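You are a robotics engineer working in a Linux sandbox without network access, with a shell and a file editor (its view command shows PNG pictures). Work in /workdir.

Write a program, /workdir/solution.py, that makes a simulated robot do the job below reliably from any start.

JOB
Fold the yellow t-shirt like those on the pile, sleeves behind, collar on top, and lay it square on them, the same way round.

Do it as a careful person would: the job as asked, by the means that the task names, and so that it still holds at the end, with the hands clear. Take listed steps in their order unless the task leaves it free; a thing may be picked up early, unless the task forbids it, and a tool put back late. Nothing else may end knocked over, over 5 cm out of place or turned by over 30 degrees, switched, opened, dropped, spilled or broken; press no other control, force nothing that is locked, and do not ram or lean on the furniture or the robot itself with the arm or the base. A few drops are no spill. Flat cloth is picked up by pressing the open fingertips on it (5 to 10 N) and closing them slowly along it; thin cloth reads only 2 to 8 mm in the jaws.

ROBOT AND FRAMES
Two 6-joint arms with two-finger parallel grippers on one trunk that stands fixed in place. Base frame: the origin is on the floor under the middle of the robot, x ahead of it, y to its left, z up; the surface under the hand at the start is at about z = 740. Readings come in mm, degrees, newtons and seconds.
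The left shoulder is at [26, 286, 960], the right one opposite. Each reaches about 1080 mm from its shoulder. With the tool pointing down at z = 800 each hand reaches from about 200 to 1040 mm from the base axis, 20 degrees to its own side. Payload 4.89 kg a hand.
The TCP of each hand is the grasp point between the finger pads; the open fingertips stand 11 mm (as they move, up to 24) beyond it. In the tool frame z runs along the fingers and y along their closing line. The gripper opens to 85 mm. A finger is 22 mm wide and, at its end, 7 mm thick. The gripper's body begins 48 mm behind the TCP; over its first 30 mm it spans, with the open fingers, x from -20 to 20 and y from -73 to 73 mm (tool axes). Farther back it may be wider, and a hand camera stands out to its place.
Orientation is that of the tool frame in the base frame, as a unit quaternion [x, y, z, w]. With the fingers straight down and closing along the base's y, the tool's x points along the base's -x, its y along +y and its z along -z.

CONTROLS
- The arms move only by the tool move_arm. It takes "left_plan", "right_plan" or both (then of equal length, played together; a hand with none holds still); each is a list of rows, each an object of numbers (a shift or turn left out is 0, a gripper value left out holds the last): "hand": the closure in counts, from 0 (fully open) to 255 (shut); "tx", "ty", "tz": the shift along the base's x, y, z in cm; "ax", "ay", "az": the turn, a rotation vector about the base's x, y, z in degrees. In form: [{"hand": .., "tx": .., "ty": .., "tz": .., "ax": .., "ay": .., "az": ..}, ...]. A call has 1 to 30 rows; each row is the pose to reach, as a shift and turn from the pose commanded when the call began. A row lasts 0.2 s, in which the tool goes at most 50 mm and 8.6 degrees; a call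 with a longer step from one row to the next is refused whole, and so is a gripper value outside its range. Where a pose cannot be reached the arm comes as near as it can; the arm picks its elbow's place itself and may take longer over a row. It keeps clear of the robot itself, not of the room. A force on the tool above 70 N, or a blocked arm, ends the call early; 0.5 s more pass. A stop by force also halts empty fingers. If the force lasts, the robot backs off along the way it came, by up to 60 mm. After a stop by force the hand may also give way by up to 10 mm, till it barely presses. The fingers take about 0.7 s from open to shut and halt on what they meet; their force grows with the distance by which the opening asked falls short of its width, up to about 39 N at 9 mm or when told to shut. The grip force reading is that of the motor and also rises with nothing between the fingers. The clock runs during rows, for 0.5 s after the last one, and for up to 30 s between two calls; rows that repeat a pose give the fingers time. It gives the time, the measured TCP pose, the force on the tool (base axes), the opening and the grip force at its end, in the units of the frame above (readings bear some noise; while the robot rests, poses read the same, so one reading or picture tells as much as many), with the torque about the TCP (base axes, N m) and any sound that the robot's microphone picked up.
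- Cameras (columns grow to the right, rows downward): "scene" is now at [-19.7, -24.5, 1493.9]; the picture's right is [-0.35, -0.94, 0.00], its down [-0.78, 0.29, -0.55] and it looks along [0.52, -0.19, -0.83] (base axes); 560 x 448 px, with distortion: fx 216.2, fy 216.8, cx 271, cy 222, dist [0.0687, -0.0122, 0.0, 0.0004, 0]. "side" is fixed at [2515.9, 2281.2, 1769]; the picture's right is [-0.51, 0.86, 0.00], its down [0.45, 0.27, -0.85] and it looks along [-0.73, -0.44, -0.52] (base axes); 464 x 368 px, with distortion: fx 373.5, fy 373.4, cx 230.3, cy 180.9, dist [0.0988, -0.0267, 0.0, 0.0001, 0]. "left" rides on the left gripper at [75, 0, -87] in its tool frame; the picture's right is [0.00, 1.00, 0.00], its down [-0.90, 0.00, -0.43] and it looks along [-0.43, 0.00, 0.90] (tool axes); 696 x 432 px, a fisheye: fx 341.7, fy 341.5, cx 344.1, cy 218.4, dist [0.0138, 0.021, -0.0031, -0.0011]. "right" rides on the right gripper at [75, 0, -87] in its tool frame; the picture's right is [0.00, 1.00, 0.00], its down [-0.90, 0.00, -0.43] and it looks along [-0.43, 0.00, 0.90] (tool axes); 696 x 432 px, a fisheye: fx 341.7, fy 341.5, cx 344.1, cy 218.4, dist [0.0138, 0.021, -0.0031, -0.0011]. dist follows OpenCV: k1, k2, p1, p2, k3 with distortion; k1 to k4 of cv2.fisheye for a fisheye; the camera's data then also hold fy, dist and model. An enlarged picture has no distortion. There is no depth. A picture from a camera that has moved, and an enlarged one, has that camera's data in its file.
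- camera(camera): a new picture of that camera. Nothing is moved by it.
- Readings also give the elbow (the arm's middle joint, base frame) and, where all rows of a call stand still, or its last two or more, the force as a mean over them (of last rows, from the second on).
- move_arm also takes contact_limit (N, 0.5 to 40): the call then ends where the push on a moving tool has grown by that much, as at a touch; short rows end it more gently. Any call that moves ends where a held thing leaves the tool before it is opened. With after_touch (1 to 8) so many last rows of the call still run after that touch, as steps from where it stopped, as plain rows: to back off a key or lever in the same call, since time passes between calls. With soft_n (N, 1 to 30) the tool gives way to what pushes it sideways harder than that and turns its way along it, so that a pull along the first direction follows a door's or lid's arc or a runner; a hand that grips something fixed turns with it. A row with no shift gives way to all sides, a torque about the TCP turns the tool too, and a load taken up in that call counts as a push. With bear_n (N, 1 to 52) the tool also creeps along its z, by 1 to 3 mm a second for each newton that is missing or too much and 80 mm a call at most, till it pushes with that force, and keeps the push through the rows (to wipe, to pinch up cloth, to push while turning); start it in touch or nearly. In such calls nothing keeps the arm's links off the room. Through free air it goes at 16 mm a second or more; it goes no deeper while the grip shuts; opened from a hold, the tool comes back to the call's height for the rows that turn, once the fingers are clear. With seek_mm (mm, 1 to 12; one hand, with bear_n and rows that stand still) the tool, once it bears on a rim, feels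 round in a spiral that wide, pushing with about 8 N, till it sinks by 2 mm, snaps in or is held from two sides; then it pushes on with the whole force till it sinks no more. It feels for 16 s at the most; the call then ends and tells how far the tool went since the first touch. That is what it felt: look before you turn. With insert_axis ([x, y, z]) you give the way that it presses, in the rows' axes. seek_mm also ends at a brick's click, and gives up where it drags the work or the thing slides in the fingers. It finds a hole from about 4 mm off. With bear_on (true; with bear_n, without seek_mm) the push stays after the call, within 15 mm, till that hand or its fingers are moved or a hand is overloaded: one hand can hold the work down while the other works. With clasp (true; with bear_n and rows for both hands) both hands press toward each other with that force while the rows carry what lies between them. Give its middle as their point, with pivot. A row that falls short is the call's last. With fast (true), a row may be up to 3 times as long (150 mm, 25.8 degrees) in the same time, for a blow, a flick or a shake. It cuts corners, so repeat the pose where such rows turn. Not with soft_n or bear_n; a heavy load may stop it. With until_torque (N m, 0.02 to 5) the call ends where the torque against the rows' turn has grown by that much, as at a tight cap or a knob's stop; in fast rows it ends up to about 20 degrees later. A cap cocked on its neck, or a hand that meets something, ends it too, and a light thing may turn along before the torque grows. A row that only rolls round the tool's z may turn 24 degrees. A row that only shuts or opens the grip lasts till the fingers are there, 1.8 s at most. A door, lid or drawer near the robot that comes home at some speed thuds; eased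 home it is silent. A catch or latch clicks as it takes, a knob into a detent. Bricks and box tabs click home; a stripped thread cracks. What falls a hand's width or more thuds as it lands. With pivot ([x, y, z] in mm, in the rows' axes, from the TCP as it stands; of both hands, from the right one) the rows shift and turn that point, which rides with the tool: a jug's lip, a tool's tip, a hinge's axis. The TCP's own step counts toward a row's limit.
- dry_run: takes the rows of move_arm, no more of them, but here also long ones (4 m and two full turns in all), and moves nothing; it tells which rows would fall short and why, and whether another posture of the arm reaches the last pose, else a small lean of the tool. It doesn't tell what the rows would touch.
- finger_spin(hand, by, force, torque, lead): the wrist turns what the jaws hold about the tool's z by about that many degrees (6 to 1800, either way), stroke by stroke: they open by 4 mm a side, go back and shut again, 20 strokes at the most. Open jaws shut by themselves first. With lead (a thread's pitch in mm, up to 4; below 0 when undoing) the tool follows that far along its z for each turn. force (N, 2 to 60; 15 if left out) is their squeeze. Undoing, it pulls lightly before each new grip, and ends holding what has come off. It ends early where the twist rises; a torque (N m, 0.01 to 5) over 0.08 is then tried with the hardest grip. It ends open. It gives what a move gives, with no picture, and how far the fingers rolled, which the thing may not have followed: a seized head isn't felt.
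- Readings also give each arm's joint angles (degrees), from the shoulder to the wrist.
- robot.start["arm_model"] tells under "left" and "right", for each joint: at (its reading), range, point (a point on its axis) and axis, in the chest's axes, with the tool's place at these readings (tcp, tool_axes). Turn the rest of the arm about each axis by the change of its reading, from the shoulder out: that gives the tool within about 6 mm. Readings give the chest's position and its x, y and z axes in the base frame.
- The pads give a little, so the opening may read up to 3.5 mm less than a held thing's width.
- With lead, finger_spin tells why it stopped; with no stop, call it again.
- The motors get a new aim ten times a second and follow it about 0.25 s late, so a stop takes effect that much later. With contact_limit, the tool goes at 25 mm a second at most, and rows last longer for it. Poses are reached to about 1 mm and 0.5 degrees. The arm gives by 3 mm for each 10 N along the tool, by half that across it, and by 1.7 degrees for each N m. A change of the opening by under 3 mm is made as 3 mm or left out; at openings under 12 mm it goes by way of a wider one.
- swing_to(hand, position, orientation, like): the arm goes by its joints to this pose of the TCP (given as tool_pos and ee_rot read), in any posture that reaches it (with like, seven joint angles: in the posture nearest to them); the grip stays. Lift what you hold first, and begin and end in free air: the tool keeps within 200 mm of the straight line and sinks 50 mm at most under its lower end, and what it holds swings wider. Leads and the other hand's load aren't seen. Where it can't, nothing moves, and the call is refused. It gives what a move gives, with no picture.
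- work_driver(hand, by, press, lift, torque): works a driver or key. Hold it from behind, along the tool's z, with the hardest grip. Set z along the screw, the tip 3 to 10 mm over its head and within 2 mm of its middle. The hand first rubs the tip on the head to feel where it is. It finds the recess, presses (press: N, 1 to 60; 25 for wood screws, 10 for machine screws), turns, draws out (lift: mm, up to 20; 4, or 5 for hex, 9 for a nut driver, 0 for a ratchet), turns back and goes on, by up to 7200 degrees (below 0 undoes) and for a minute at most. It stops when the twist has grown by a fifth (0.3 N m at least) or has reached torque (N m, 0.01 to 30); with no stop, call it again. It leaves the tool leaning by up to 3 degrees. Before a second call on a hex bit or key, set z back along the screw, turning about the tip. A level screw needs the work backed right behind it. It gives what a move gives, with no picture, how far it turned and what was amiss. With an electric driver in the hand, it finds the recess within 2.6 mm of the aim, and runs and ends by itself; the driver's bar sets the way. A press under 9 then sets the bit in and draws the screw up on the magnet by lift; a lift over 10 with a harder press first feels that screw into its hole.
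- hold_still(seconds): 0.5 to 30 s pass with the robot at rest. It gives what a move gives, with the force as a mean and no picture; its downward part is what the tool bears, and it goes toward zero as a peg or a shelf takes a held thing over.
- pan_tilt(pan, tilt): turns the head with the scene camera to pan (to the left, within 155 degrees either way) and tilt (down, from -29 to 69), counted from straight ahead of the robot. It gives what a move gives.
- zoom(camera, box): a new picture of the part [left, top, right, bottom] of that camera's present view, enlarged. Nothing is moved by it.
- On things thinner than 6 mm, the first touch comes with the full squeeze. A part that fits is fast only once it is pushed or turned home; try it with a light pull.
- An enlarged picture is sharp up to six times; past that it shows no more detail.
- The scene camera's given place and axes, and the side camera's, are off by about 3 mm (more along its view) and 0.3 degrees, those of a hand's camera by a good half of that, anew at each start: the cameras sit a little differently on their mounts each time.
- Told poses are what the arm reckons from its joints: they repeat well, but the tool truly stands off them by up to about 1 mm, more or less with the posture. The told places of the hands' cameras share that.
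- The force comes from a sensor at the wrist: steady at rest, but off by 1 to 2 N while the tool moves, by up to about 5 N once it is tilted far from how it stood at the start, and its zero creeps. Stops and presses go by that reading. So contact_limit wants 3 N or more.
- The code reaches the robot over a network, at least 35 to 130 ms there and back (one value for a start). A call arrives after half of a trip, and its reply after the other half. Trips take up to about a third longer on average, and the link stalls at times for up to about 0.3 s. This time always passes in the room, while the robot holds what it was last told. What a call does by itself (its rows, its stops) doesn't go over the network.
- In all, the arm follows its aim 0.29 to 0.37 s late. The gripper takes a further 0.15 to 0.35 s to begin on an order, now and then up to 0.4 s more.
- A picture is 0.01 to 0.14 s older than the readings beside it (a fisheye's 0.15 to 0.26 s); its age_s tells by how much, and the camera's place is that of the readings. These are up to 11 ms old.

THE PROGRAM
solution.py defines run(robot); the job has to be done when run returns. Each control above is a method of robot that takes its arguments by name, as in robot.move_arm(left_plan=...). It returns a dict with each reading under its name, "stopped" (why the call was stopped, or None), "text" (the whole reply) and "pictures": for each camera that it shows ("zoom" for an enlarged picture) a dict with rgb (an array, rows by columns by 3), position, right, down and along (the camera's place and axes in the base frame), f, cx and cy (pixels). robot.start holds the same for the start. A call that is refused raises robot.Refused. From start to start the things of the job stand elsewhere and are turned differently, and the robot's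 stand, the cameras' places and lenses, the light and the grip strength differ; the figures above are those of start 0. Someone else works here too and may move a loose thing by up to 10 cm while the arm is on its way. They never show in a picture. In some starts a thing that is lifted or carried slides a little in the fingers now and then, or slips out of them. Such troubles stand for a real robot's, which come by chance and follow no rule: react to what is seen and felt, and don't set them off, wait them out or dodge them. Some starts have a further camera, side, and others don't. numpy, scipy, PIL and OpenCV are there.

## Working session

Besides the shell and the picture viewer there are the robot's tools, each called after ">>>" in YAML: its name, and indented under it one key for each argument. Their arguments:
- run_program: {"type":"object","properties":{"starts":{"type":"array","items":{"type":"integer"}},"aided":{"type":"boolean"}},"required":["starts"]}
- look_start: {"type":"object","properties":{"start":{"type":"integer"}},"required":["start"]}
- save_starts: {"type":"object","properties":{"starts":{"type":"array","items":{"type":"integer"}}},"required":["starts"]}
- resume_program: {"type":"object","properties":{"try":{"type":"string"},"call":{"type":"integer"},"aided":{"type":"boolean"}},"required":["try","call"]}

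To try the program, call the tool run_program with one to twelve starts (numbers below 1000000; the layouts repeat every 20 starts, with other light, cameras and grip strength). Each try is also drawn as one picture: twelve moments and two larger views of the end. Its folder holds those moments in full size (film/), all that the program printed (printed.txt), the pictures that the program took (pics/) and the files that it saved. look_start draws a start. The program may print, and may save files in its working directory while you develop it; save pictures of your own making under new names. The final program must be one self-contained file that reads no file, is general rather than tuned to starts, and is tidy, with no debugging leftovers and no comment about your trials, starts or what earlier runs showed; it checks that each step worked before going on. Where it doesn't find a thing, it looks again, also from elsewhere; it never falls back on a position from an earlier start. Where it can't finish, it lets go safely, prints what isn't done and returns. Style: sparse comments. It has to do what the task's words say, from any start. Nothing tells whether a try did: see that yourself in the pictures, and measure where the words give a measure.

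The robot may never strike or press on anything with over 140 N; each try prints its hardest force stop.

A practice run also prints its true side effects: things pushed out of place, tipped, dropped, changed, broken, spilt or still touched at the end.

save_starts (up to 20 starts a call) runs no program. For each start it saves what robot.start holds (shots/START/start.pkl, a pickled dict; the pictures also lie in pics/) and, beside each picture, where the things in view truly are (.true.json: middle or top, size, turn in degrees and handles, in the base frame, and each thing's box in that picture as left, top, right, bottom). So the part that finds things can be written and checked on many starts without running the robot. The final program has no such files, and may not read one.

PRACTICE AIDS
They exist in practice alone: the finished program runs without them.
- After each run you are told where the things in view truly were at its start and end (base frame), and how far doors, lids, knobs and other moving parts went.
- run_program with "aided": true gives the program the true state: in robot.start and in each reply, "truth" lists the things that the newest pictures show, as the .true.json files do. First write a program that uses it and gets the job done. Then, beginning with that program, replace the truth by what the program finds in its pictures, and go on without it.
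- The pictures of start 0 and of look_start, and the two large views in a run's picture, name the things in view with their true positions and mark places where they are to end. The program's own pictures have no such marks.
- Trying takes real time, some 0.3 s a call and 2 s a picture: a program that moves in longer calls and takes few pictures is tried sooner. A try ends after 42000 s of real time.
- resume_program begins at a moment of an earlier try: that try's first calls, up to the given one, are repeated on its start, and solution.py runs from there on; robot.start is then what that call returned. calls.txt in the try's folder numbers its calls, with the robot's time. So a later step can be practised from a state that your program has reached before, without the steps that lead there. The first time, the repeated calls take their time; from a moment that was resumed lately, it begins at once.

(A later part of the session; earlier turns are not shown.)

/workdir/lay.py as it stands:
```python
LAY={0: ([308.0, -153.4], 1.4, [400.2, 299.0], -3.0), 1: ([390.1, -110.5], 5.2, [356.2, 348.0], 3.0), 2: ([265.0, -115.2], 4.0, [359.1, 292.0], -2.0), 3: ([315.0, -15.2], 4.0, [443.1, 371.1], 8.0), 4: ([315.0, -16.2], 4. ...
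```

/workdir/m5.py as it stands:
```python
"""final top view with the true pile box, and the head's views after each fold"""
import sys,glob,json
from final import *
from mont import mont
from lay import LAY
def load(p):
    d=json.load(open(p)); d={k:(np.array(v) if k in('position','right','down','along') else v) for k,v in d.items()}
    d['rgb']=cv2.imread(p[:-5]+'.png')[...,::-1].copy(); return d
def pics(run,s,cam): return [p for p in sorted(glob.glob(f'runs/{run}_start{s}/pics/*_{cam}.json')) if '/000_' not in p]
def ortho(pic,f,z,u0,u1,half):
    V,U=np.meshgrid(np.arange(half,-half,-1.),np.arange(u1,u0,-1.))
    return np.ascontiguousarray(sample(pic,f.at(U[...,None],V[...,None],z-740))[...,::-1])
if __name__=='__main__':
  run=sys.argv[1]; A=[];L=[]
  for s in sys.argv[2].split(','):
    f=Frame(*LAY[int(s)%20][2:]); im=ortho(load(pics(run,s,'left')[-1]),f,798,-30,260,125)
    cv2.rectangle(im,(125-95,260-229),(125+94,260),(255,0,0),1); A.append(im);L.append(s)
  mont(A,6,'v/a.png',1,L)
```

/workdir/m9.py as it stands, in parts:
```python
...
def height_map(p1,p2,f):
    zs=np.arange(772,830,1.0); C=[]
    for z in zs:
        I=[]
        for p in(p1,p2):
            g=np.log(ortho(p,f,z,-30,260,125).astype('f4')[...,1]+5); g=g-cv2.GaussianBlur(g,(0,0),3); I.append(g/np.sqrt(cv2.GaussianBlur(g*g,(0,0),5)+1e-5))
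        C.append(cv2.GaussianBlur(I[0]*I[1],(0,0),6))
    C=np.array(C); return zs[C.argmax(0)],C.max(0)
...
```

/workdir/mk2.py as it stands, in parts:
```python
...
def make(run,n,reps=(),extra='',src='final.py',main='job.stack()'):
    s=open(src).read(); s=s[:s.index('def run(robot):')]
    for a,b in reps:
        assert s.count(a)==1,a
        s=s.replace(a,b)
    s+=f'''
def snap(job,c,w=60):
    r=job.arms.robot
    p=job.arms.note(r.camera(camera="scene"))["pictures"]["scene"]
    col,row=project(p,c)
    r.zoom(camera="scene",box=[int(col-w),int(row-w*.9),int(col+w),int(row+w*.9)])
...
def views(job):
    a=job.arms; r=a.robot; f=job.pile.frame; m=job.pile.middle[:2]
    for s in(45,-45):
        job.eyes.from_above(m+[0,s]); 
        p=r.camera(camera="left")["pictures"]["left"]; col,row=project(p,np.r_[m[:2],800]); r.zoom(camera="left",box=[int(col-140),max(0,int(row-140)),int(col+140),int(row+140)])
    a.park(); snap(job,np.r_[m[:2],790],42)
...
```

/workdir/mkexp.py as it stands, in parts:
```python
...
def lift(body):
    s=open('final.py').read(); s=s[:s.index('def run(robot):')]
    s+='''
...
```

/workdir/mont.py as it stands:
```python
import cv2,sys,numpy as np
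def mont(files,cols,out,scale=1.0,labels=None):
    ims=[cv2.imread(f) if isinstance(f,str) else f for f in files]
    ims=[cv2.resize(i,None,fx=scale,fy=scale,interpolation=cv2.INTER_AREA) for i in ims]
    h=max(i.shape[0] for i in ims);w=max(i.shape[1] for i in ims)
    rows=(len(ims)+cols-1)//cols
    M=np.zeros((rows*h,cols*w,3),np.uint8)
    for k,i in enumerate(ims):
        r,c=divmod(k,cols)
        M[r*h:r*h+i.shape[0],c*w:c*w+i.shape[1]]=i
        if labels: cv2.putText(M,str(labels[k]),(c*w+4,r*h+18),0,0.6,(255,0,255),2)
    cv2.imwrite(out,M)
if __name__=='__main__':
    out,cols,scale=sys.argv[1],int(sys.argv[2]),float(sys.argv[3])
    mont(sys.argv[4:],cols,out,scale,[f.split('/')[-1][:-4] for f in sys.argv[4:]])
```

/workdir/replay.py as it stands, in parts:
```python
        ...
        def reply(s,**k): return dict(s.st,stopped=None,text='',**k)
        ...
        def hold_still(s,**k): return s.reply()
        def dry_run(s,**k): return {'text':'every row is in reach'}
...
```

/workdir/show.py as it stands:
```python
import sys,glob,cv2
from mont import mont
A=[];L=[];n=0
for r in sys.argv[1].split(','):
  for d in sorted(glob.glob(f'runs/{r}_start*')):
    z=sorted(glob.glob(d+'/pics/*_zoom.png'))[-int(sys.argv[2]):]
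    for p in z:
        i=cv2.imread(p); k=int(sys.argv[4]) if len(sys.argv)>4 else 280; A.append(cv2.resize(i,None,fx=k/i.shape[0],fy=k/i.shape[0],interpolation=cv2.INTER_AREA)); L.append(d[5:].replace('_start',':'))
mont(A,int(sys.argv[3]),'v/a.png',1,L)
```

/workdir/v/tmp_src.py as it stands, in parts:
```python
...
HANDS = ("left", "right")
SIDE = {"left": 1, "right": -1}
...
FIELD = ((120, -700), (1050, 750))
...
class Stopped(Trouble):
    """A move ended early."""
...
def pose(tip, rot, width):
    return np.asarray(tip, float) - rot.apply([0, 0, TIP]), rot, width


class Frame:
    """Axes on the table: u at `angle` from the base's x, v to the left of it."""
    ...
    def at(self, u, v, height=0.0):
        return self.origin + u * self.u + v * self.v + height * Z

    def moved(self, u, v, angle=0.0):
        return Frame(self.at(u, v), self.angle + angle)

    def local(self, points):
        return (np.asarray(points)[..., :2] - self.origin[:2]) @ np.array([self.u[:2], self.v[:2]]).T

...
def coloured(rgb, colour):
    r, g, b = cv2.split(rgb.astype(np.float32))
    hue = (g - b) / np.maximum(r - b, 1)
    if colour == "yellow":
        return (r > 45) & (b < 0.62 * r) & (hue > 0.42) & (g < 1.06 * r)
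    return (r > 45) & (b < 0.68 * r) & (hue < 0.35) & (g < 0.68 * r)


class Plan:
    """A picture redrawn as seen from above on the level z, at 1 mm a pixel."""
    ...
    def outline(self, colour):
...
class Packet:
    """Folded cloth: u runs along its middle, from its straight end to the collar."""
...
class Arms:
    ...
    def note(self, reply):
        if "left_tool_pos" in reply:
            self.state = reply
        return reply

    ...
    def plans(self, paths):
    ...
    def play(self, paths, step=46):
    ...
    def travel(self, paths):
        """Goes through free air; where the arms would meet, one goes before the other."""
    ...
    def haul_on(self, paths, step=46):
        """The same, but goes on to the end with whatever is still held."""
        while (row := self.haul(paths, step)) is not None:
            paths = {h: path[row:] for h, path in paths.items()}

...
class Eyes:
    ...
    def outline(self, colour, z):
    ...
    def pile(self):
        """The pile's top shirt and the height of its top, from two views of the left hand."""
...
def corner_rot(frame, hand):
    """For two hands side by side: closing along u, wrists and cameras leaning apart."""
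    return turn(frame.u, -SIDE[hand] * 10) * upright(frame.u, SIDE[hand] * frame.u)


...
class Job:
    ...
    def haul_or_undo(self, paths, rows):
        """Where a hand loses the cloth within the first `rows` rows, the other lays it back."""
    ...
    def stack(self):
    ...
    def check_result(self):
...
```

View /workdir/v/a.png

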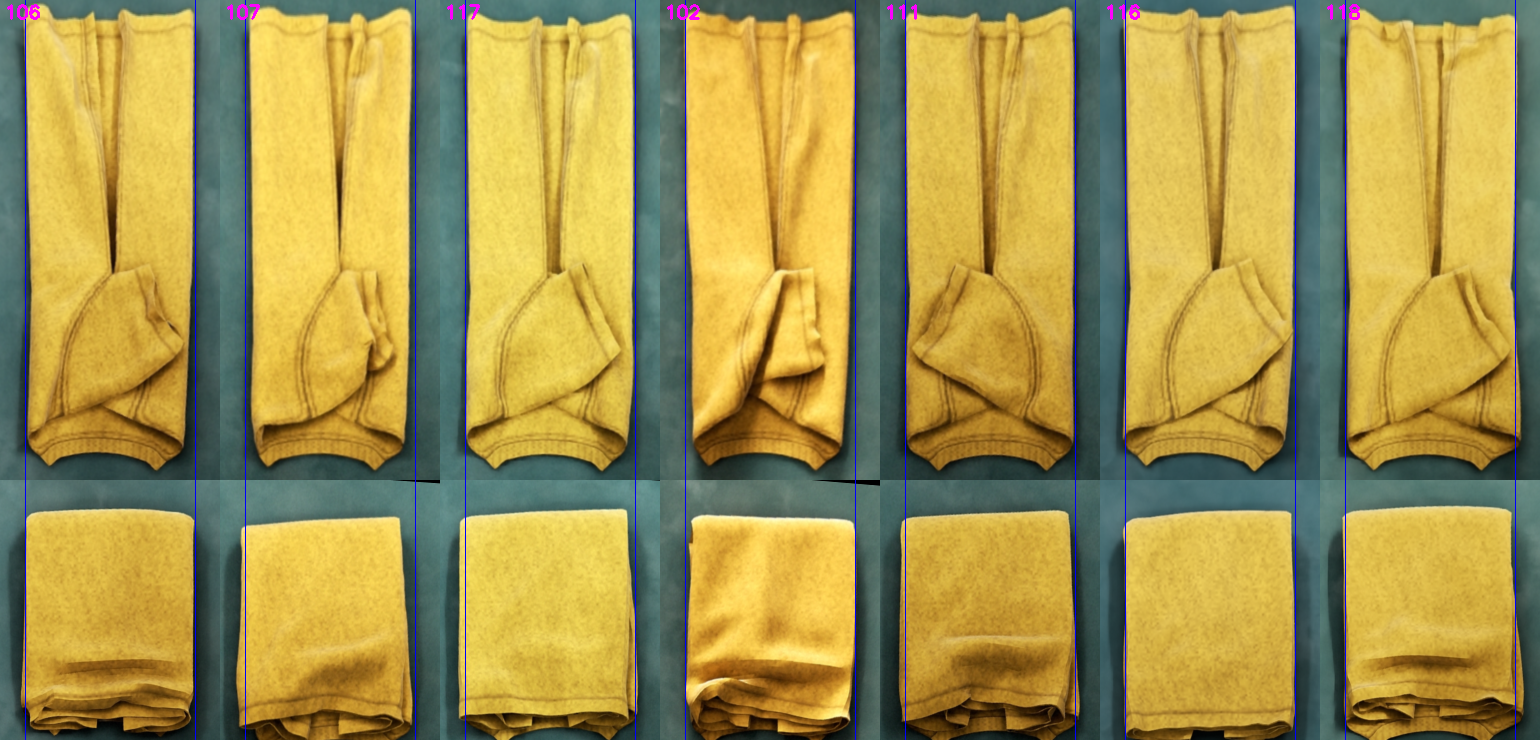

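```bash
cd /workdir && python3 -c "
import mk2
mk2.make('032',111,[('self.frame, 36','self.frame, 30'),
('        self.haul_or_undo(lift, 10)\n','''        c=f.at(0.3*hang,0,130)
        for i,j in((0,4),(4,7),(7,9),(9,10)):
            self.arms.play({h:p[i:j] for h,p in lift.items()}); snap(self,c,55)
        for t in (2,6):
            self.arms.note(self.arms.robot.hold_still(seconds=t)); snap(self,c,55)
'''),
('        self.arms.haul_on({h: p[:5] for h, p in down.items()})\n        self.arms.haul_on({h: p[5:] for h, p in down.items()})\n','''        c=end.at(110,0,130); snap(self,c,55)
        for i,j in((0,3),(3,6),(6,10),(10,15)):
            self.arms.play({h:p[i:j] for h,p in down.items()}); snap(self,c,55)
''')])"
```

```text
call 86
```

>>> resume_program:
  try: "032_start111"
  call: 86

```text
start 111: the program ran to its end; ended at 149 s after 81 calls; force stops 0; side effects: none; picture: runs/035_start111/film.png
truly, at the start (base frame, mm): yellow t-shirt middle [555.0, -61.0, 742.0], its own corners (two of the hem, then the upper outer ends) [[754.0, 143.0, 742.0], [812.0, -185.0, 742.0], [486.0, -329.0, 743.0], [398.0, 167.0, 743.0]], the middle of its top edge [355.0, -96.0, 742.0], 100% lying open; jam jar middle [593.0, -409.0, 773.0], turned -90.0 degrees; folded t-shirt middle [465.0, 363.0, 771.0], turned -84.0 degrees; jar clip middle [438.0, -414.0, 760.0], turned -84.0 degrees; jam jar middle [514.0, -452.0, 773.0], turned -90.0 degrees; folded t-shirt middle [477.0, 372.0, 750.0], turned -86.0 degrees; jam jar middle [593.0, -495.0, 773.0], turned -90.0 degrees; jar clip middle [359.0, -462.0, 760.0], turned -97.0 degrees; jar clip middle [438.0, -510.0, 760.0], turned -94.0 degrees; jam jar middle [514.0, -538.0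, 773.0], turned -90.0 degrees; jam jar middle [593.0, -581.0, 773.0], turned -90.0 degrees; jar clip middle [359.0, -558.0, 760.0], turned -87.0 degrees
truly, at the end (base frame, mm): yellow t-shirt middle [458.0, 359.0, 795.0], its own corners (two of the hem, then the upper outer ends) [[523.0, 421.0, 788.0], [550.0, 313.0, 787.0], [492.0, 414.0, 794.0], [527.0, 319.0, 802.0]], the middle of its top edge [580.0, 362.0, 783.0], 29% lying open; jam jar middle [593.0, -409.0, 773.0], turned -90.0 degrees; folded t-shirt middle [465.0, 363.0, 771.0], turned -84.0 degrees; jam jar middle [514.0, -452.0, 773.0], turned -90.0 degrees; jam jar middle [593.0, -495.0, 773.0], turned -90.0 degrees; folded t-shirt middle [477.0, 372.0, 750.0], turned -86.0 degrees; jar clip middle [438.0, -414.0, 760.0], turned -84.0 degrees; jam jar middle [514.0, -538.0, 773.0], turned -90.0 degrees; jam jar middle [593.0, -581.0, 773.0], turned -90.0 degrees; jar clip middle [438.0, -510.0, 760.0], turned -94.0 degrees; washing basket middle [840.0, 365.0, 777.0], turned -88.0 degrees; jar clip middle [359.0, -462.0, 760.0], turned -97.0 degrees; jar clip middle [438.0, -606.0, 760.0], turned -81.0 degrees; jar clip middle [359.0, -558.0, 760.0], turned -87.0 degrees
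The shirt measures 236 x 188 mm, the pile 218 x 177 mm; edges within 15 mm, turned by -1 degrees.
```

```bash
cd /workdir && python3 show.py 035 14 5 300
```

```text
(no output)
```

View /workdir/v/a.png

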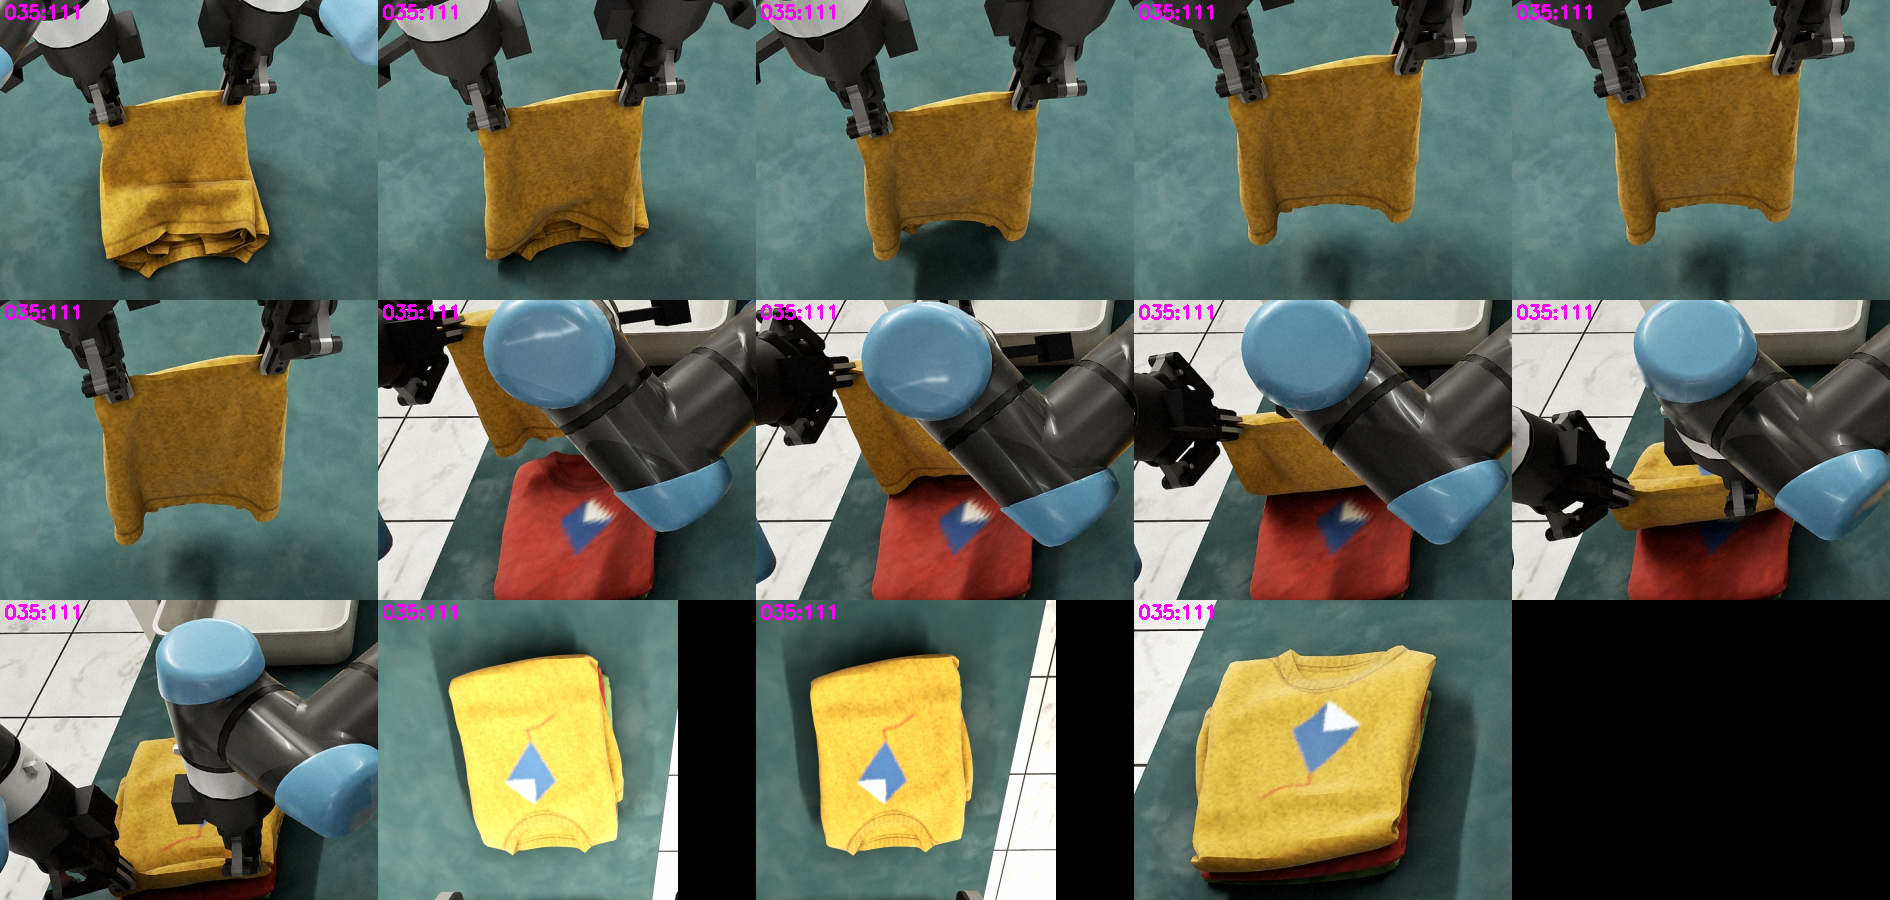

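```bash
cd /workdir && python3 -c "
import mk2
mk2.make('032',111,[('self.frame, 36','self.frame, 30')],extra='''
def pat(job,u,to,width=60,h=1):
    a=job.arms; f=job.pile.frame; z=job.pile_height+h
    P={h:[pose(f.at(u,SIDE[h]*(v+11),z+dz),corner_rot(f,h),width) for v,dz in((125,100),(125,0),(to,0),(to,0),(125,2),(125,100))] for h in HANDS}
    a.travel({h:p[:2] for h,p in P.items()}); a.play({h:p[2:] for h,p in P.items()},15)
''',main='job.stack(); job.check_result(); views(job); pat(job,160,78)')"
```

```text
call 86
```

>>> resume_program:
  try: "032_start111"
  call: 86

```text
start 111: the program ran to its end; ended at 152 s after 73 calls; force stops 0; side effects: none; picture: runs/036_start111/film.png
truly, at the start (base frame, mm): yellow t-shirt middle [555.0, -61.0, 742.0], its own corners (two of the hem, then the upper outer ends) [[754.0, 143.0, 742.0], [812.0, -185.0, 742.0], [486.0, -329.0, 743.0], [398.0, 167.0, 743.0]], the middle of its top edge [355.0, -96.0, 742.0], 100% lying open; jam jar middle [593.0, -409.0, 773.0], turned -90.0 degrees; folded t-shirt middle [465.0, 363.0, 771.0], turned -84.0 degrees; jar clip middle [438.0, -414.0, 760.0], turned -84.0 degrees; jam jar middle [514.0, -452.0, 773.0], turned -90.0 degrees; folded t-shirt middle [477.0, 372.0, 750.0], turned -86.0 degrees; jam jar middle [593.0, -495.0, 773.0], turned -90.0 degrees; jar clip middle [359.0, -462.0, 760.0], turned -97.0 degrees; jar clip middle [438.0, -510.0, 760.0], turned -94.0 degrees; jam jar middle [514.0, -538.0, 773.0], turned -90.0 degrees; jam jar middle [593.0, -581.0, 773.0], turned -90.0 degrees; jar clip middle [359.0, -558.0, 760.0], turned -87.0 degrees
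truly, at the end (base frame, mm): yellow t-shirt middle [460.0, 357.0, 795.0], its own corners (two of the hem, then the upper outer ends) [[527.0, 415.0, 786.0], [557.0, 316.0, 789.0], [495.0, 415.0, 799.0], [527.0, 320.0, 797.0]], the middle of its top edge [583.0, 355.0, 782.0], 28% lying open; jam jar middle [593.0, -409.0, 773.0], turned -90.0 degrees; folded t-shirt middle [465.0, 363.0, 771.0], turned -84.0 degrees; jam jar middle [514.0, -452.0, 773.0], turned -90.0 degrees; jam jar middle [593.0, -495.0, 773.0], turned -90.0 degrees; folded t-shirt middle [477.0, 372.0, 750.0], turned -86.0 degrees; jar clip middle [438.0, -414.0, 760.0], turned -84.0 degrees; jam jar middle [514.0, -538.0, 773.0], turned -90.0 degrees; jam jar middle [593.0, -581.0, 773.0], turned -90.0 degrees; jar clip middle [438.0, -510.0, 760.0], turned -94.0 degrees; washing basket middle [840.0, 365.0, 777.0], turned -88.0 degrees; jar clip middle [359.0, -462.0, 760.0], turned -97.0 degrees; jar clip middle [438.0, -606.0, 760.0], turned -81.0 degrees; jar clip middle [359.0, -558.0, 760.0], turned -87.0 degrees
The shirt measures 237 x 191 mm, the pile 218 x 177 mm; edges within 17 mm, turned by 0 degrees.
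The shirt measures 237 x 183 mm, the pile 218 x 177 mm; edges within 17 mm, turned by -1 degrees.
```

```bash
cd /workdir && cat > m11.py <<'EOF'
"""before/after: top view, height map, head zoom"""
from m9 import *
A=[];L=[]
for r in sys.argv[1].split(','):
  for d in sorted(glob.glob(f'runs/{r}_start*')):
    run,s=d[5:].split('_start'); f=Frame(*LAY[int(s)%20][2:]); Zs=pics(run,s,'zoom')
    n=int(sys.argv[2]) if len(sys.argv)>2 else 2
    for k in range(-3*n,0,3):
        p1,p2,p3=(load(Zs[k+i]) for i in range(3))
        im=ortho(p2,f,800,-30,260,125); m=coloured(im[...,::-1],'yellow'); m=cv2.morphologyEx(m.astype('u1'),cv2.MORPH_OPEN,np.ones((5,5)))
        c=max(cv2.findContours(m,0,1)[0],key=cv2.contourArea); m=cv2.fillPoly(np.zeros_like(m),[c],1)
        h,_=height_map(p1,p2,f); hm=cv2.applyColorMap(np.clip((h-782)*255/40,0,255).astype('u1'),cv2.COLORMAP_JET); mm=cv2.erode(m,np.ones((15,15)))>0; hm[~mm]=0
        x,y,w,hh=cv2.boundingRect(c); print(run,s,'box',w,hh,'v',125-x,125-x-w,'u',260-y-hh,260-y,'h',np.percentile(h[mm]-782,[10,50,90]))
        cv2.rectangle(im,(125-95,260-229),(125+94,260),(255,0,0),1)
        A+=[im,hm,cv2.resize(p3['rgb'][...,::-1],(310,290))[:,30:280]]; L+=[f'{run}:{s}','','']
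mont(A,6,'v/a.png',1,L)
EOF
python3 m11.py 036
```

```text
036 111 box 202 235 v 92 -110 u -3 232 h [16. 25. 32.]
036 111 box 196 235 v 90 -106 u -3 232 h [17. 25. 32.]
```

View /workdir/v/a.png

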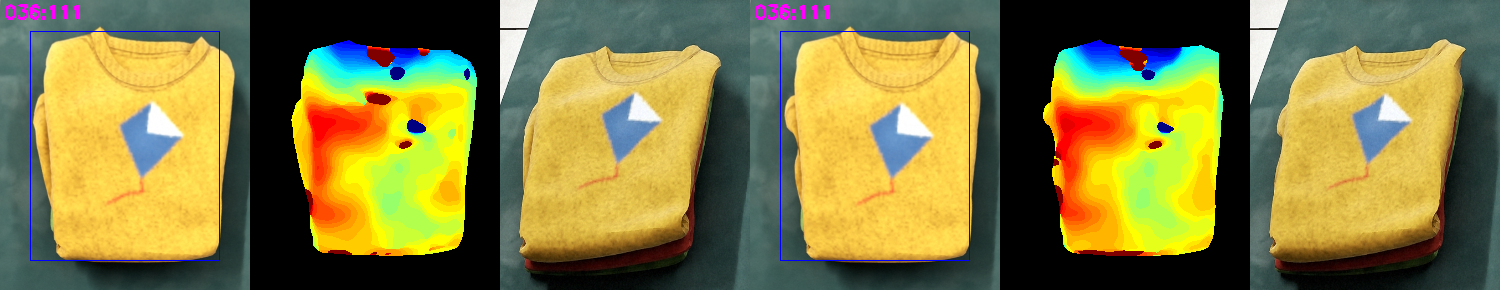

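```bash
cd /workdir && cat > m12.py <<'EOF'
"""cross-fold squareness in the strip's frame vs. final shape"""
from m5 import *
rows=[]
for run,ss in [a.split(':') for a in sys.argv[1:]]:
  for s in ss.split(','):
    Zs=[load(p) for p in pics(run,s,'zoom')]; ok=[]
    for z in Zs:
        try: o=Plan(z,746,*FIELD).outline('yellow'); ok.append((z,o,cv2.contourArea(o.astype('f4')),np.ptp(o,axis=0)))
        except Unclear: pass
    z,o,_,_=[x for x in ok if x[3][1]<330 and x[3][0]>400][-1]
    st=Packet(o,180+LAY[int(s)%20][1]); g=st.frame.moved(st.length,0,180)
    u,v=g.local(o).T
    k=(np.abs(v)<70)&(np.abs(v)>45)&(u>400); hem=np.polyfit(v[k],u[k],1)
    wd=[np.ptp(v[np.abs(u-x)<2]) for x in(50,130,230,330,420)]
    col0=[v[(u<25)&(v*sg>0)][np.argmin(u[(u<25)&(v*sg>0)])] for sg in(1,-1)]
    z,o,_,_=[x for x in ok if x[3][0]<300 and x[2]>30000][-1]
    o=Plan(z,756,*FIELD).outline('yellow'); u,v=g.local(o).T
    k=(np.abs(v)<65)&(u>150); fold=np.polyfit(v[k],u[k],1)
    mids=[(v[np.abs(u-x)<3].max()+v[np.abs(u-x)<3].min())/2 for x in(40,110,190)]
    pf=Frame(*LAY[int(s)%20][2:]); im=ortho(load(pics(run,s,'left')[-1]),pf,798,-30,260,150); m=coloured(im[...,::-1],'yellow'); V=np.arange(150,-150,-1)
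    m=cv2.morphologyEx(m.astype('u1'),cv2.MORPH_OPEN,np.ones((5,5))); c=max(cv2.findContours(m,0,1)[0],key=cv2.contourArea)[:,0]
    U,V=260-c[:,1],150-c[:,0]; k=(U>25)&(U<195)
    Lm,Rm=np.median(V[k&(V>0)]),np.median(V[k&(V<0)])
    tips=[V[(V-(Lm+Rm)/2)*sg>15][np.argmax(U[(V-(Lm+Rm)/2)*sg>15])] for sg in(1,-1)]
    print(s,'strip w',np.round(wd).astype(int),'hem slant %.1f'%np.degrees(hem[0]),'collar %d'%np.mean(col0),'| fold slant %.1f'%np.degrees(fold[0]),'mid',np.round(mids).astype(int),'| final box',np.ptp(V),'median',int(Lm-Rm),'out',int(V.max()-Lm),int(Rm-V.min()),'collar off %d'%(np.mean(tips)-(V.max()+V.min())/2))
EOF
python3 m12.py 032:106,107,117,115,110,101,102,108,109,111,116,118 027:81,82,85,86,88,89,91,95,96,98 015:60,61,63,64,67,69,70,72,73,74,76,77
```

```text
106 strip w [158 160 163 166 168] hem slant 0.7 collar 6 | fold slant -0.2 mid [3 2 1] | final box 183 median 174 out 2 7 collar off -9
107 strip w [155 157 157 159 163] hem slant 2.1 collar 8 | fold slant -3.0 mid [ 7  7 10] | final box 192 median 177 out 7 7 collar off 8
117 strip w [164 165 163 165 164] hem slant -0.1 collar 0 | fold slant -2.4 mid [2 3 7] | final box 188 median 176 out 8 4 collar off -14
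115 strip w [163 163 165 169 174] hem slant -0.5 collar 5 | fold slant -0.2 mid [1 1 1] | final box 184 median 169 out 9 6 collar off 18
110 strip w [168 164 163 160 158] hem slant -3.5 collar -5 | fold slant -6.2 mid [-2  3 10] | final box 182 median 170 out 7 5 collar off 4
101 strip w [166 162 162 160 156] hem slant -1.2 collar -4 | fold slant -2.2 mid [-2 -2  0] | final box 185 median 170 out 9 6 collar off -13
102 strip w [152 158 164 169 171] hem slant 1.2 collar 6 | fold slant 2.2 mid [ 3 -1 -2] | final box 182 median 163 out 13 6 collar off 2
108 strip w [169 168 166 168 169] hem slant 0.4 collar 8 | fold slant 1.9 mid [ 7  1 -2] | final box 185 median 173 out 7 5 collar off 6
109 strip w [160 166 153 153 154] hem slant -0.6 collar 7 | fold slant -1.4 mid [1 1 6] | final box 191 median 175 out 12 4 collar off 8
111 strip w [168 167 167 169 169] hem slant -1.2 collar -3 | fold slant -2.4 mid [2 4 5] | final box 207 median 189 out 14 3 collar off -10
116 strip w [164 165 163 167 170] hem slant -1.0 collar 8 | fold slant -2.8 mid [2 2 3] | final box 189 median 169 out 9 11 collar off -9
118 strip w [175 169 167 168 168] hem slant 1.9 collar 1 | fold slant -1.4 mid [-4  1  4] | final box 199 median 175 out 10 14 collar off 3
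81 strip w [170 167 166 165 162] hem slant 0.1 collar -3 | fold slant -0.9 mid [-1  0  1] | final box 185 median 175 out 6 4 collar off -6
82 strip w [165 167 166 166 167] hem slant 2.4 collar 6 | fold slant -3.7 mid [-1  4  9] | final box 190 median 178 out 7 5 collar off 3
85 strip w [159 159 164 166 167] hem slant -0.2 collar 2 | fold slant -2.7 mid [-4  0  5] | final box 188 median 174 out 9 5 collar off 0
86 strip w [170 168 166 168 167] hem slant -0.5 collar 3 | fold slant -0.6 mid [4 4 3] | final box 228 median 204 out 15 9 collar off -29
88 strip w [170 168 167 166 165] hem slant 3.4 collar 4 | fold slant -3.5 mid [5 5 7] | final box 192 median 178 out 10 4 collar off 5
89 strip w [163 165 166 166 164] hem slant 0.7 collar 2 | fold slant -1.9 mid [0 3 8] | final box 198 median 183 out 8 7 collar off -9
91 strip w [167 165 166 168 165] hem slant -0.2 collar -8 | fold slant -0.5 mid [2 1 0] | final box 189 median 178 out 7 4 collar off 6
95 strip w [165 166 166 167 167] hem slant 0.4 collar 4 | fold slant -1.6 mid [-1 10 18] | final box 204 median 187 out 11 6 collar off -4
96 strip w [170 168 167 172 172] hem slant -1.5 collar 7 | fold slant -1.1 mid [-2  0  0] | final box 199 median 186 out 9 4 collar off 2
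98 strip w [169 166 167 166 166] hem slant 1.1 collar 5 | fold slant -1.6 mid [-1  0  4] | final box 190 median 176 out 6 8 collar off 3
60 strip w [172 167 168 167 164] hem slant 1.4 collar -2 | fold slant 2.4 mid [ 2  0 -3] | final box 186 median 177 out 5 4 collar off 0
61 strip w [167 165 166 166 165] hem slant -0.2 collar -3 | fold slant 0.9 mid [ 0 -1 -2] | final box 177 median 168 out 4 5 collar off 1
63 strip w [162 167 166 167 168] hem slant 1.7 collar 3 | fold slant -1.7 mid [4 2 3] | final box 186 median 171 out 4 11 collar off 1
64 strip w [168 168 166 165 163] hem slant 0.7 collar 4 | fold slant -0.6 mid [4 4 3] | final box 191 median 171 out 11 9 collar off 2
67 strip w [165 168 166 168 170] hem slant 3.0 collar 2 | fold slant -3.8 mid [-5  1  8] | final box 211 median 190 out 12 9 collar off 2
69 strip w [165 164 164 166 168] hem slant 0.4 collar 7 | fold slant -2.9 mid [ 1  5 10] | final box 187 median 176 out 6 5 collar off 6
70 strip w [172 170 167 165 165] hem slant 0.0 collar -3 | fold slant -0.6 mid [-1 -1  1] | final box 186 median 173 out 7 6 collar off 7
72 strip w [171 167 165 164 163] hem slant 1.2 collar -1 | fold slant -2.7 mid [-2  1  4] | final box 195 median 179 out 10 6 collar off -9
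73 strip w [161 162 162 161 157] hem slant -0.7 collar -3 | fold slant -1.9 mid [ 1 -2 -2] | final box 191 median 176 out 9 6 collar off 8
74 strip w [157 162 165 166 168] hem slant 1.2 collar 8 | fold slant -6.6 mid [-4  2 10] | final box 188 median 175 out 7 6 collar off 2
76 strip w [159 162 164 168 173] hem slant 2.3 collar 7 | fold slant 0.2 mid [-3  2  6] | final box 195 median 183 out 6 6 collar off 1
77 strip w [158 163 163 167 172] hem slant 3.7 collar 6 | fold slant -2.6 mid [0 3 7] | final box 182 median 173 out 2 7 collar off -8
```

```bash
cd /workdir && python3 -c "
import mk2
mk2.make('032',106,[('self.frame, 36','self.frame, 32'),('                    return over, down','                    print(pitch,lean); return over, down')])"
```

```text
call 84
```

>>> resume_program:
  try: "032_start106"
  call: 84

```text
start 106: the program ran to its end; ended at 139 s after 51 calls; force stops 0; side effects: none; picture: runs/037_start106/film.png
truly, at the start (base frame, mm): yellow t-shirt middle [487.0, 15.0, 742.0], its own corners (two of the hem, then the upper outer ends) [[707.0, 196.0, 742.0], [729.0, -137.0, 742.0], [389.0, -245.0, 743.0], [356.0, 259.0, 743.0]], the middle of its top edge [285.0, 2.0, 742.0], 100% lying open; folded t-shirt middle [484.0, 438.0, 771.0], turned -94.0 degrees; folded t-shirt middle [494.0, 437.0, 750.0], turned -97.0 degrees; jam jar middle [543.0, -359.0, 773.0], turned -90.0 degrees; washing basket middle [790.0, 415.0, 777.0], turned -88.0 degrees; jam jar middle [464.0, -402.0, 773.0], turned -90.0 degrees; jar clip middle [388.0, -364.0, 760.0], turned -84.0 degrees; jam jar middle [543.0, -445.0, 773.0], turned -90.0 degrees; jam jar middle [464.0, -488.0, 773.0], turned -90.0 degrees; jar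 clip middle [388.0, -460.0, 760.0], turned -94.0 degrees; jar clip middle [309.0, -412.0, 760.0], turned -97.0 degrees
truly, at the end (base frame, mm): yellow t-shirt middle [478.0, 440.0, 795.0], its own corners (two of the hem, then the upper outer ends) [[576.0, 474.0, 787.0], [570.0, 402.0, 793.0], [521.0, 501.0, 801.0], [518.0, 384.0, 791.0]], the middle of its top edge [595.0, 434.0, 783.0], 26% lying open; jam jar middle [543.0, -359.0, 773.0], turned -90.0 degrees; jam jar middle [543.0, -445.0, 773.0], turned -90.0 degrees; jam jar middle [464.0, -402.0, 773.0], turned -90.0 degrees; folded t-shirt middle [484.0, 438.0, 771.0], turned -94.0 degrees; folded t-shirt middle [494.0, 437.0, 750.0], turned -97.0 degrees; jam jar middle [464.0, -488.0, 773.0], turned -90.0 degrees; jam jar middle [543.0, -531.0, 773.0], turned -90.0 degrees; washing basket middle [790.0, 415.0, 777.0], turned -88.0 degrees; jar clip middle [388.0, -364.0, 760.0], turned -84.0 degrees; jar clip middle [388.0, -460.0, 760.0], turned -94.0 degrees; jar clip middle [309.0, -412.0, 760.0], turned -97.0 degrees; jar clip middle [388.0, -556.0, 760.0], turned -81.0 degrees; jar clip middle [309.0, -508.0, 760.0], turned -87.0 degrees
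55 10
The shirt measures 223 x 175 mm, the pile 218 x 177 mm; edges within 8 mm, turned by 3 degrees.
```

```bash
cd /workdir && python3 -c "
import mk2
mk2.make('032',106,[('self.frame, 36','self.frame, 32'),('range(30, -21, -10)','range(50, -21, -10)'),('                    return over, down','                    print(pitch,lean); return over, down')])"
```

```text
call 84
```

>>> resume_program:
  try: "032_start106"
  call: 84

```text
start 106: the program crashed; ended at 121 s after 31 calls; force stops 0; side effects: child tee is still touched; picture: runs/038_start106/film.png
truly, at the start (base frame, mm): yellow t-shirt middle [487.0, 15.0, 742.0], its own corners (two of the hem, then the upper outer ends) [[707.0, 196.0, 742.0], [729.0, -137.0, 742.0], [389.0, -245.0, 743.0], [356.0, 259.0, 743.0]], the middle of its top edge [285.0, 2.0, 742.0], 100% lying open; folded t-shirt middle [484.0, 438.0, 771.0], turned -94.0 degrees; folded t-shirt middle [494.0, 437.0, 750.0], turned -97.0 degrees; jam jar middle [543.0, -359.0, 773.0], turned -90.0 degrees; washing basket middle [790.0, 415.0, 777.0], turned -88.0 degrees; jam jar middle [464.0, -402.0, 773.0], turned -90.0 degrees; jar clip middle [388.0, -364.0, 760.0], turned -84.0 degrees; jam jar middle [543.0, -445.0, 773.0], turned -90.0 degrees; jam jar middle [464.0, -488.0, 773.0], turned -90.0 degrees; jar clip middle [388.0, -460.0, 760.0], turned -94.0 degrees; jar clip middle [309.0, -412.0, 760.0], turned -97.0 degrees
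truly, at the end (base frame, mm): yellow t-shirt middle [526.0, 434.0, 827.0], its own corners (two of the hem, then the upper outer ends) [[587.0, 463.0, 787.0], [575.0, 400.0, 787.0], [559.0, 495.0, 802.0], [529.0, 380.0, 797.0]], the middle of its top edge [608.0, 426.0, 753.0], 17% lying open; folded t-shirt middle [484.0, 438.0, 771.0], turned -94.0 degrees; folded t-shirt middle [494.0, 437.0, 750.0], turned -97.0 degrees; washing basket middle [790.0, 415.0, 777.0], turned -88.0 degrees
55 30
Traceback (most recent call last):
  File "solution.py", line 884, in run
    job.stack()
    ~~~~~~~~~^^
  File "solution.py", line 835, in stack
    self.arms.haul_on({h: p[5:] for h, p in down.items()})
    ~~~~~~~~~~~~~~~~~^^^^^^^^^^^^^^^^^^^^^^^^^^^^^^^^^^^^^
  File "solution.py", line 357, in haul_on
    while (row := self.haul(paths, step)) is not None:
                  ~~~~~~~~~^^^^^^^^^^^^^
  File "solution.py", line 346, in haul
    self.play(paths, step)
    ~~~~~~~~~^^^^^^^^^^^^^
  File "solution.py", line 325, in play
    raise Stopped(reply["stopped"] or f"a move ended {short:.0f} mm short")
<run_path>.Stopped: a move ended 126 mm short
```

```bash
cd /workdir && python3 m11.py 037,038 1
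```

```text
037 106 box 186 222 v 100 -86 u 4 226 h [19. 25. 28.]Traceback (most recent call last):
  File "/workdir/m11.py", line 11, in <module>
    c=max(cv2.findContours(m,0,1)[0],key=cv2.contourArea); m=cv2.fillPoly(np.zeros_like(m),[c],1)
ValueError: max() iterable argument is empty
```

View /workdir/v/a.png

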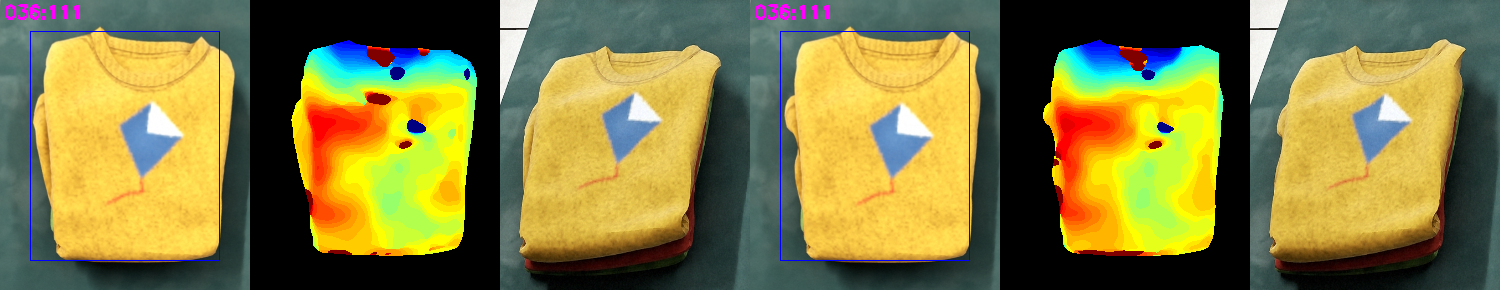

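```bash
cd /workdir && tail -16 runs/038_start106/calls.txt | tr '\n' ';'; echo; tail -38 runs/037_start106/calls.txt | tr '\n' ';'; echo; for d in runs/032_start* runs/027_start* runs/015_start*; do python3 - $d <<'EOF'
import sys
L=[l.split() for l in open(sys.argv[1]+'/calls.txt') if l[0].isdigit()]
s=''.join(l[3][0] if l[3]!='camera' else 'c' for l in L)
import re
m=re.findall(r'mhc(d+)mmm',s)
print(sys.argv[1][5:].replace('_start',':'),[len(x) for x in m],end='; ')
EOF
done
python3 -c "
import mk2
mk2.make('032',106,[('self.frame, 36','self.frame, 32'),('range(30, -21, -10)','range(50, -21, -10)'),('                    return over, down','                    print(pitch,lean); return over, down'),
('''        return \"every row is in reach\" in self.robot.dry_run(**self.plans(paths))[\"text\"]''','''        t=self.robot.dry_run(**self.plans(paths))[\"text\"]; print('DRY',t[:420].replace(chr(10),' '))
        return \"every row is in reach\" in t'''),
('''                raise Stopped(''','''                print(reply['text'][:1200]); raise Stopped(''')])"
```

```text
100 103.6 s hold_still;101 103.7 s camera;102 103.8 s camera;103 105.1 s move_arm;104 106.4 s move_arm;105 108.5 s move_arm;106 111.4 s move_arm;107 112.5 s hold_still;108 112.5 s camera;109 112.7 s dry_run;110 112.8 s dry_run;111 112.9 s dry_run;112 113.0 s dry_run;113 118.1 s move_arm;114 119.8 s move_arm;115 121.0 s move_arm;
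98 102.4 s move_arm;99 102.5 s camera;100 103.9 s hold_still;101 104.0 s camera;102 104.1 s camera;103 105.4 s move_arm;104 106.7 s move_arm;105 108.8 s move_arm;106 111.6 s move_arm;107 112.7 s hold_still;108 112.8 s camera;109 113.0 s dry_run;110 113.1 s dry_run;111 113.2 s dry_run;112 113.3 s dry_run;113 117.8 s move_arm;114 119.5 s move_arm;115 122.2 s move_arm;116 122.3 s dry_run;117 125.0 s move_arm;118 125.1 s dry_run;119 129.2 s move_arm;120 130.6 s move_arm;121 131.9 s hold_still;122 132.0 s camera;123 133.0 s move_arm;124 134.1 s hold_still;125 134.1 s camera;126 134.3 s camera;127 134.4 s zoom;128 135.5 s move_arm;129 136.6 s hold_still;130 136.7 s camera;131 136.8 s camera;132 136.9 s zoom;133 138.4 s move_arm;134 138.5 s camera;135 138.6 s zoom;
032:101 [4]; 032:102 [4]; 032:106 [4]; 032:107 [3]; 032:108 [3]; 032:109 [2]; 032:110 [4]; 032:111 [4]; 032:115 [3]; 032:116 [2]; 032:117 [4]; 032:118 [4]; 027:81 [4]; 027:82 [4]; 027:85 [3]; 027:86 [4]; 027:87 []; 027:88 [3]; 027:89 [2]; 027:91 [4]; 027:95 [3]; 027:96 [2]; 027:97 [3]; 027:98 [4]; 015:60 [4]; 015:61 [4]; 015:63 [3]; 015:64 [3]; 015:67 [3]; 015:69 [2]; 015:70 [4]; 015:72 [5]; 015:73 [4]; 015:74 [3]; 015:76 [2]; 015:77 [4]; call 84
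```

View /workdir/runs/038_start106/film.png

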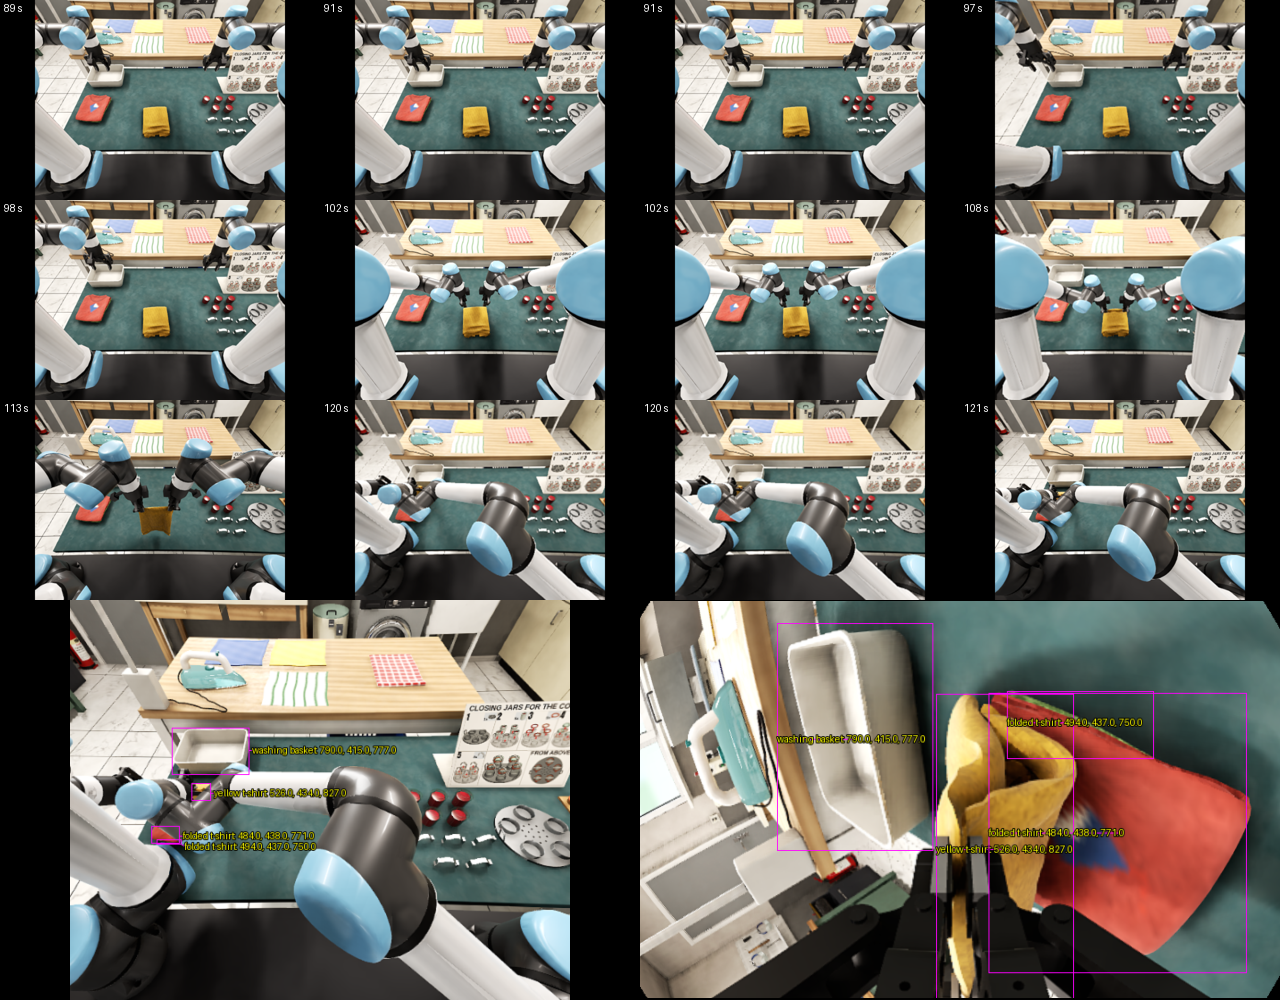

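>>> resume_program:
  try: "032_start106"
  call: 84

```text
start 106: the program ran to its end; ended at 141 s after 53 calls; force stops 0; side effects: none; picture: runs/039_start106/film.png
truly, at the start (base frame, mm): yellow t-shirt middle [487.0, 15.0, 742.0], its own corners (two of the hem, then the upper outer ends) [[707.0, 196.0, 742.0], [729.0, -137.0, 742.0], [389.0, -245.0, 743.0], [356.0, 259.0, 743.0]], the middle of its top edge [285.0, 2.0, 742.0], 100% lying open; folded t-shirt middle [484.0, 438.0, 771.0], turned -94.0 degrees; folded t-shirt middle [494.0, 437.0, 750.0], turned -97.0 degrees; jam jar middle [543.0, -359.0, 773.0], turned -90.0 degrees; washing basket middle [790.0, 415.0, 777.0], turned -88.0 degrees; jam jar middle [464.0, -402.0, 773.0], turned -90.0 degrees; jar clip middle [388.0, -364.0, 760.0], turned -84.0 degrees; jam jar middle [543.0, -445.0, 773.0], turned -90.0 degrees; jam jar middle [464.0, -488.0, 773.0], turned -90.0 degrees; jar clip middle [388.0, -460.0, 760.0], turned -94.0 degrees; jar clip middle [309.0, -412.0, 760.0], turned -97.0 degrees
truly, at the end (base frame, mm): yellow t-shirt middle [469.0, 439.0, 797.0], its own corners (two of the hem, then the upper outer ends) [[566.0, 472.0, 786.0], [563.0, 395.0, 792.0], [516.0, 497.0, 803.0], [505.0, 376.0, 793.0]], the middle of its top edge [585.0, 427.0, 783.0], 25% lying open; jam jar middle [543.0, -359.0, 773.0], turned -90.0 degrees; jam jar middle [543.0, -445.0, 773.0], turned -90.0 degrees; jam jar middle [464.0, -402.0, 773.0], turned -90.0 degrees; folded t-shirt middle [481.0, 438.0, 771.0], turned -94.0 degrees; folded t-shirt middle [491.0, 437.0, 750.0], turned -97.0 degrees; jam jar middle [464.0, -488.0, 773.0], turned -90.0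 degrees; jam jar middle [543.0, -531.0, 773.0], turned -90.0 degrees; washing basket middle [790.0, 415.0, 777.0], turned -88.0 degrees; jar clip middle [388.0, -364.0, 760.0], turned -84.0 degrees; jar clip middle [388.0, -460.0, 760.0], turned -94.0 degrees; jar clip middle [309.0, -412.0, 760.0], turned -97.0 degrees; jar clip middle [388.0, -556.0, 760.0], turned -81.0 degrees; jar clip middle [309.0, -508.0, 760.0], turned -87.0 degrees
DRY every row is in reach
DRY every row is in reach
DRY left hand would fall short: row 8, 9, 13, 14, 15, 16, 17, 18, 19 (row 8: the arm would meet the other arm; short by 8.0 mm and 0.0 degrees; no clear posture reaches the last pose from here; it does with the tool turned by [3.0, 15.0, -2.0] degrees about the base axes) right hand would fall short: row 7, 8 (row 7: the arm would meet the other arm; short by 4.0 mm and 0.0 degrees; no clear posture reaches the last pose
DRY left hand would fall short: row 13, 14, 16, 17, 18, 19 (row 13: the arm would meet the robot's body; short by 16.0 mm and 1.0 degrees; another posture of the arm reaches the last pose) right hand would fall short: row 8, 9, 10, 11, 12, 13, 14, 15, 16, 17, 18, 19 (row 8: the arm would meet the other arm; short by 7.0 mm and 0.0 degrees; no clear posture reaches the last pose from here; it does with the tool turned by 
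DRY left hand would fall short: row 10, 11 (row 10: the arm would meet the other arm; short by 9.0 mm and 1.0 degrees; another posture of the arm reaches the last pose) right hand would fall short: row 10, 11 (row 10: the arm would meet the other arm; short by 10.0 mm and 1.0 degrees; no clear posture reaches the last pose from here)
DRY left hand would fall short: row 15, 16 (row 15: the arm would meet the other arm; short by 6.0 mm and 1.0 degrees; another posture of the arm reaches the last pose) right hand would fall short: row 15, 16 (row 15: the arm would meet the other arm; short by 11.0 mm and 2.0 degrees; no clear posture reaches the last pose from here)
DRY every row is in reach
55 10
DRY every row is in reach
DRY every row is in reach
The shirt measures 221 x 171 mm, the pile 218 x 177 mm; edges within 2 mm, turned by 1 degrees.
```

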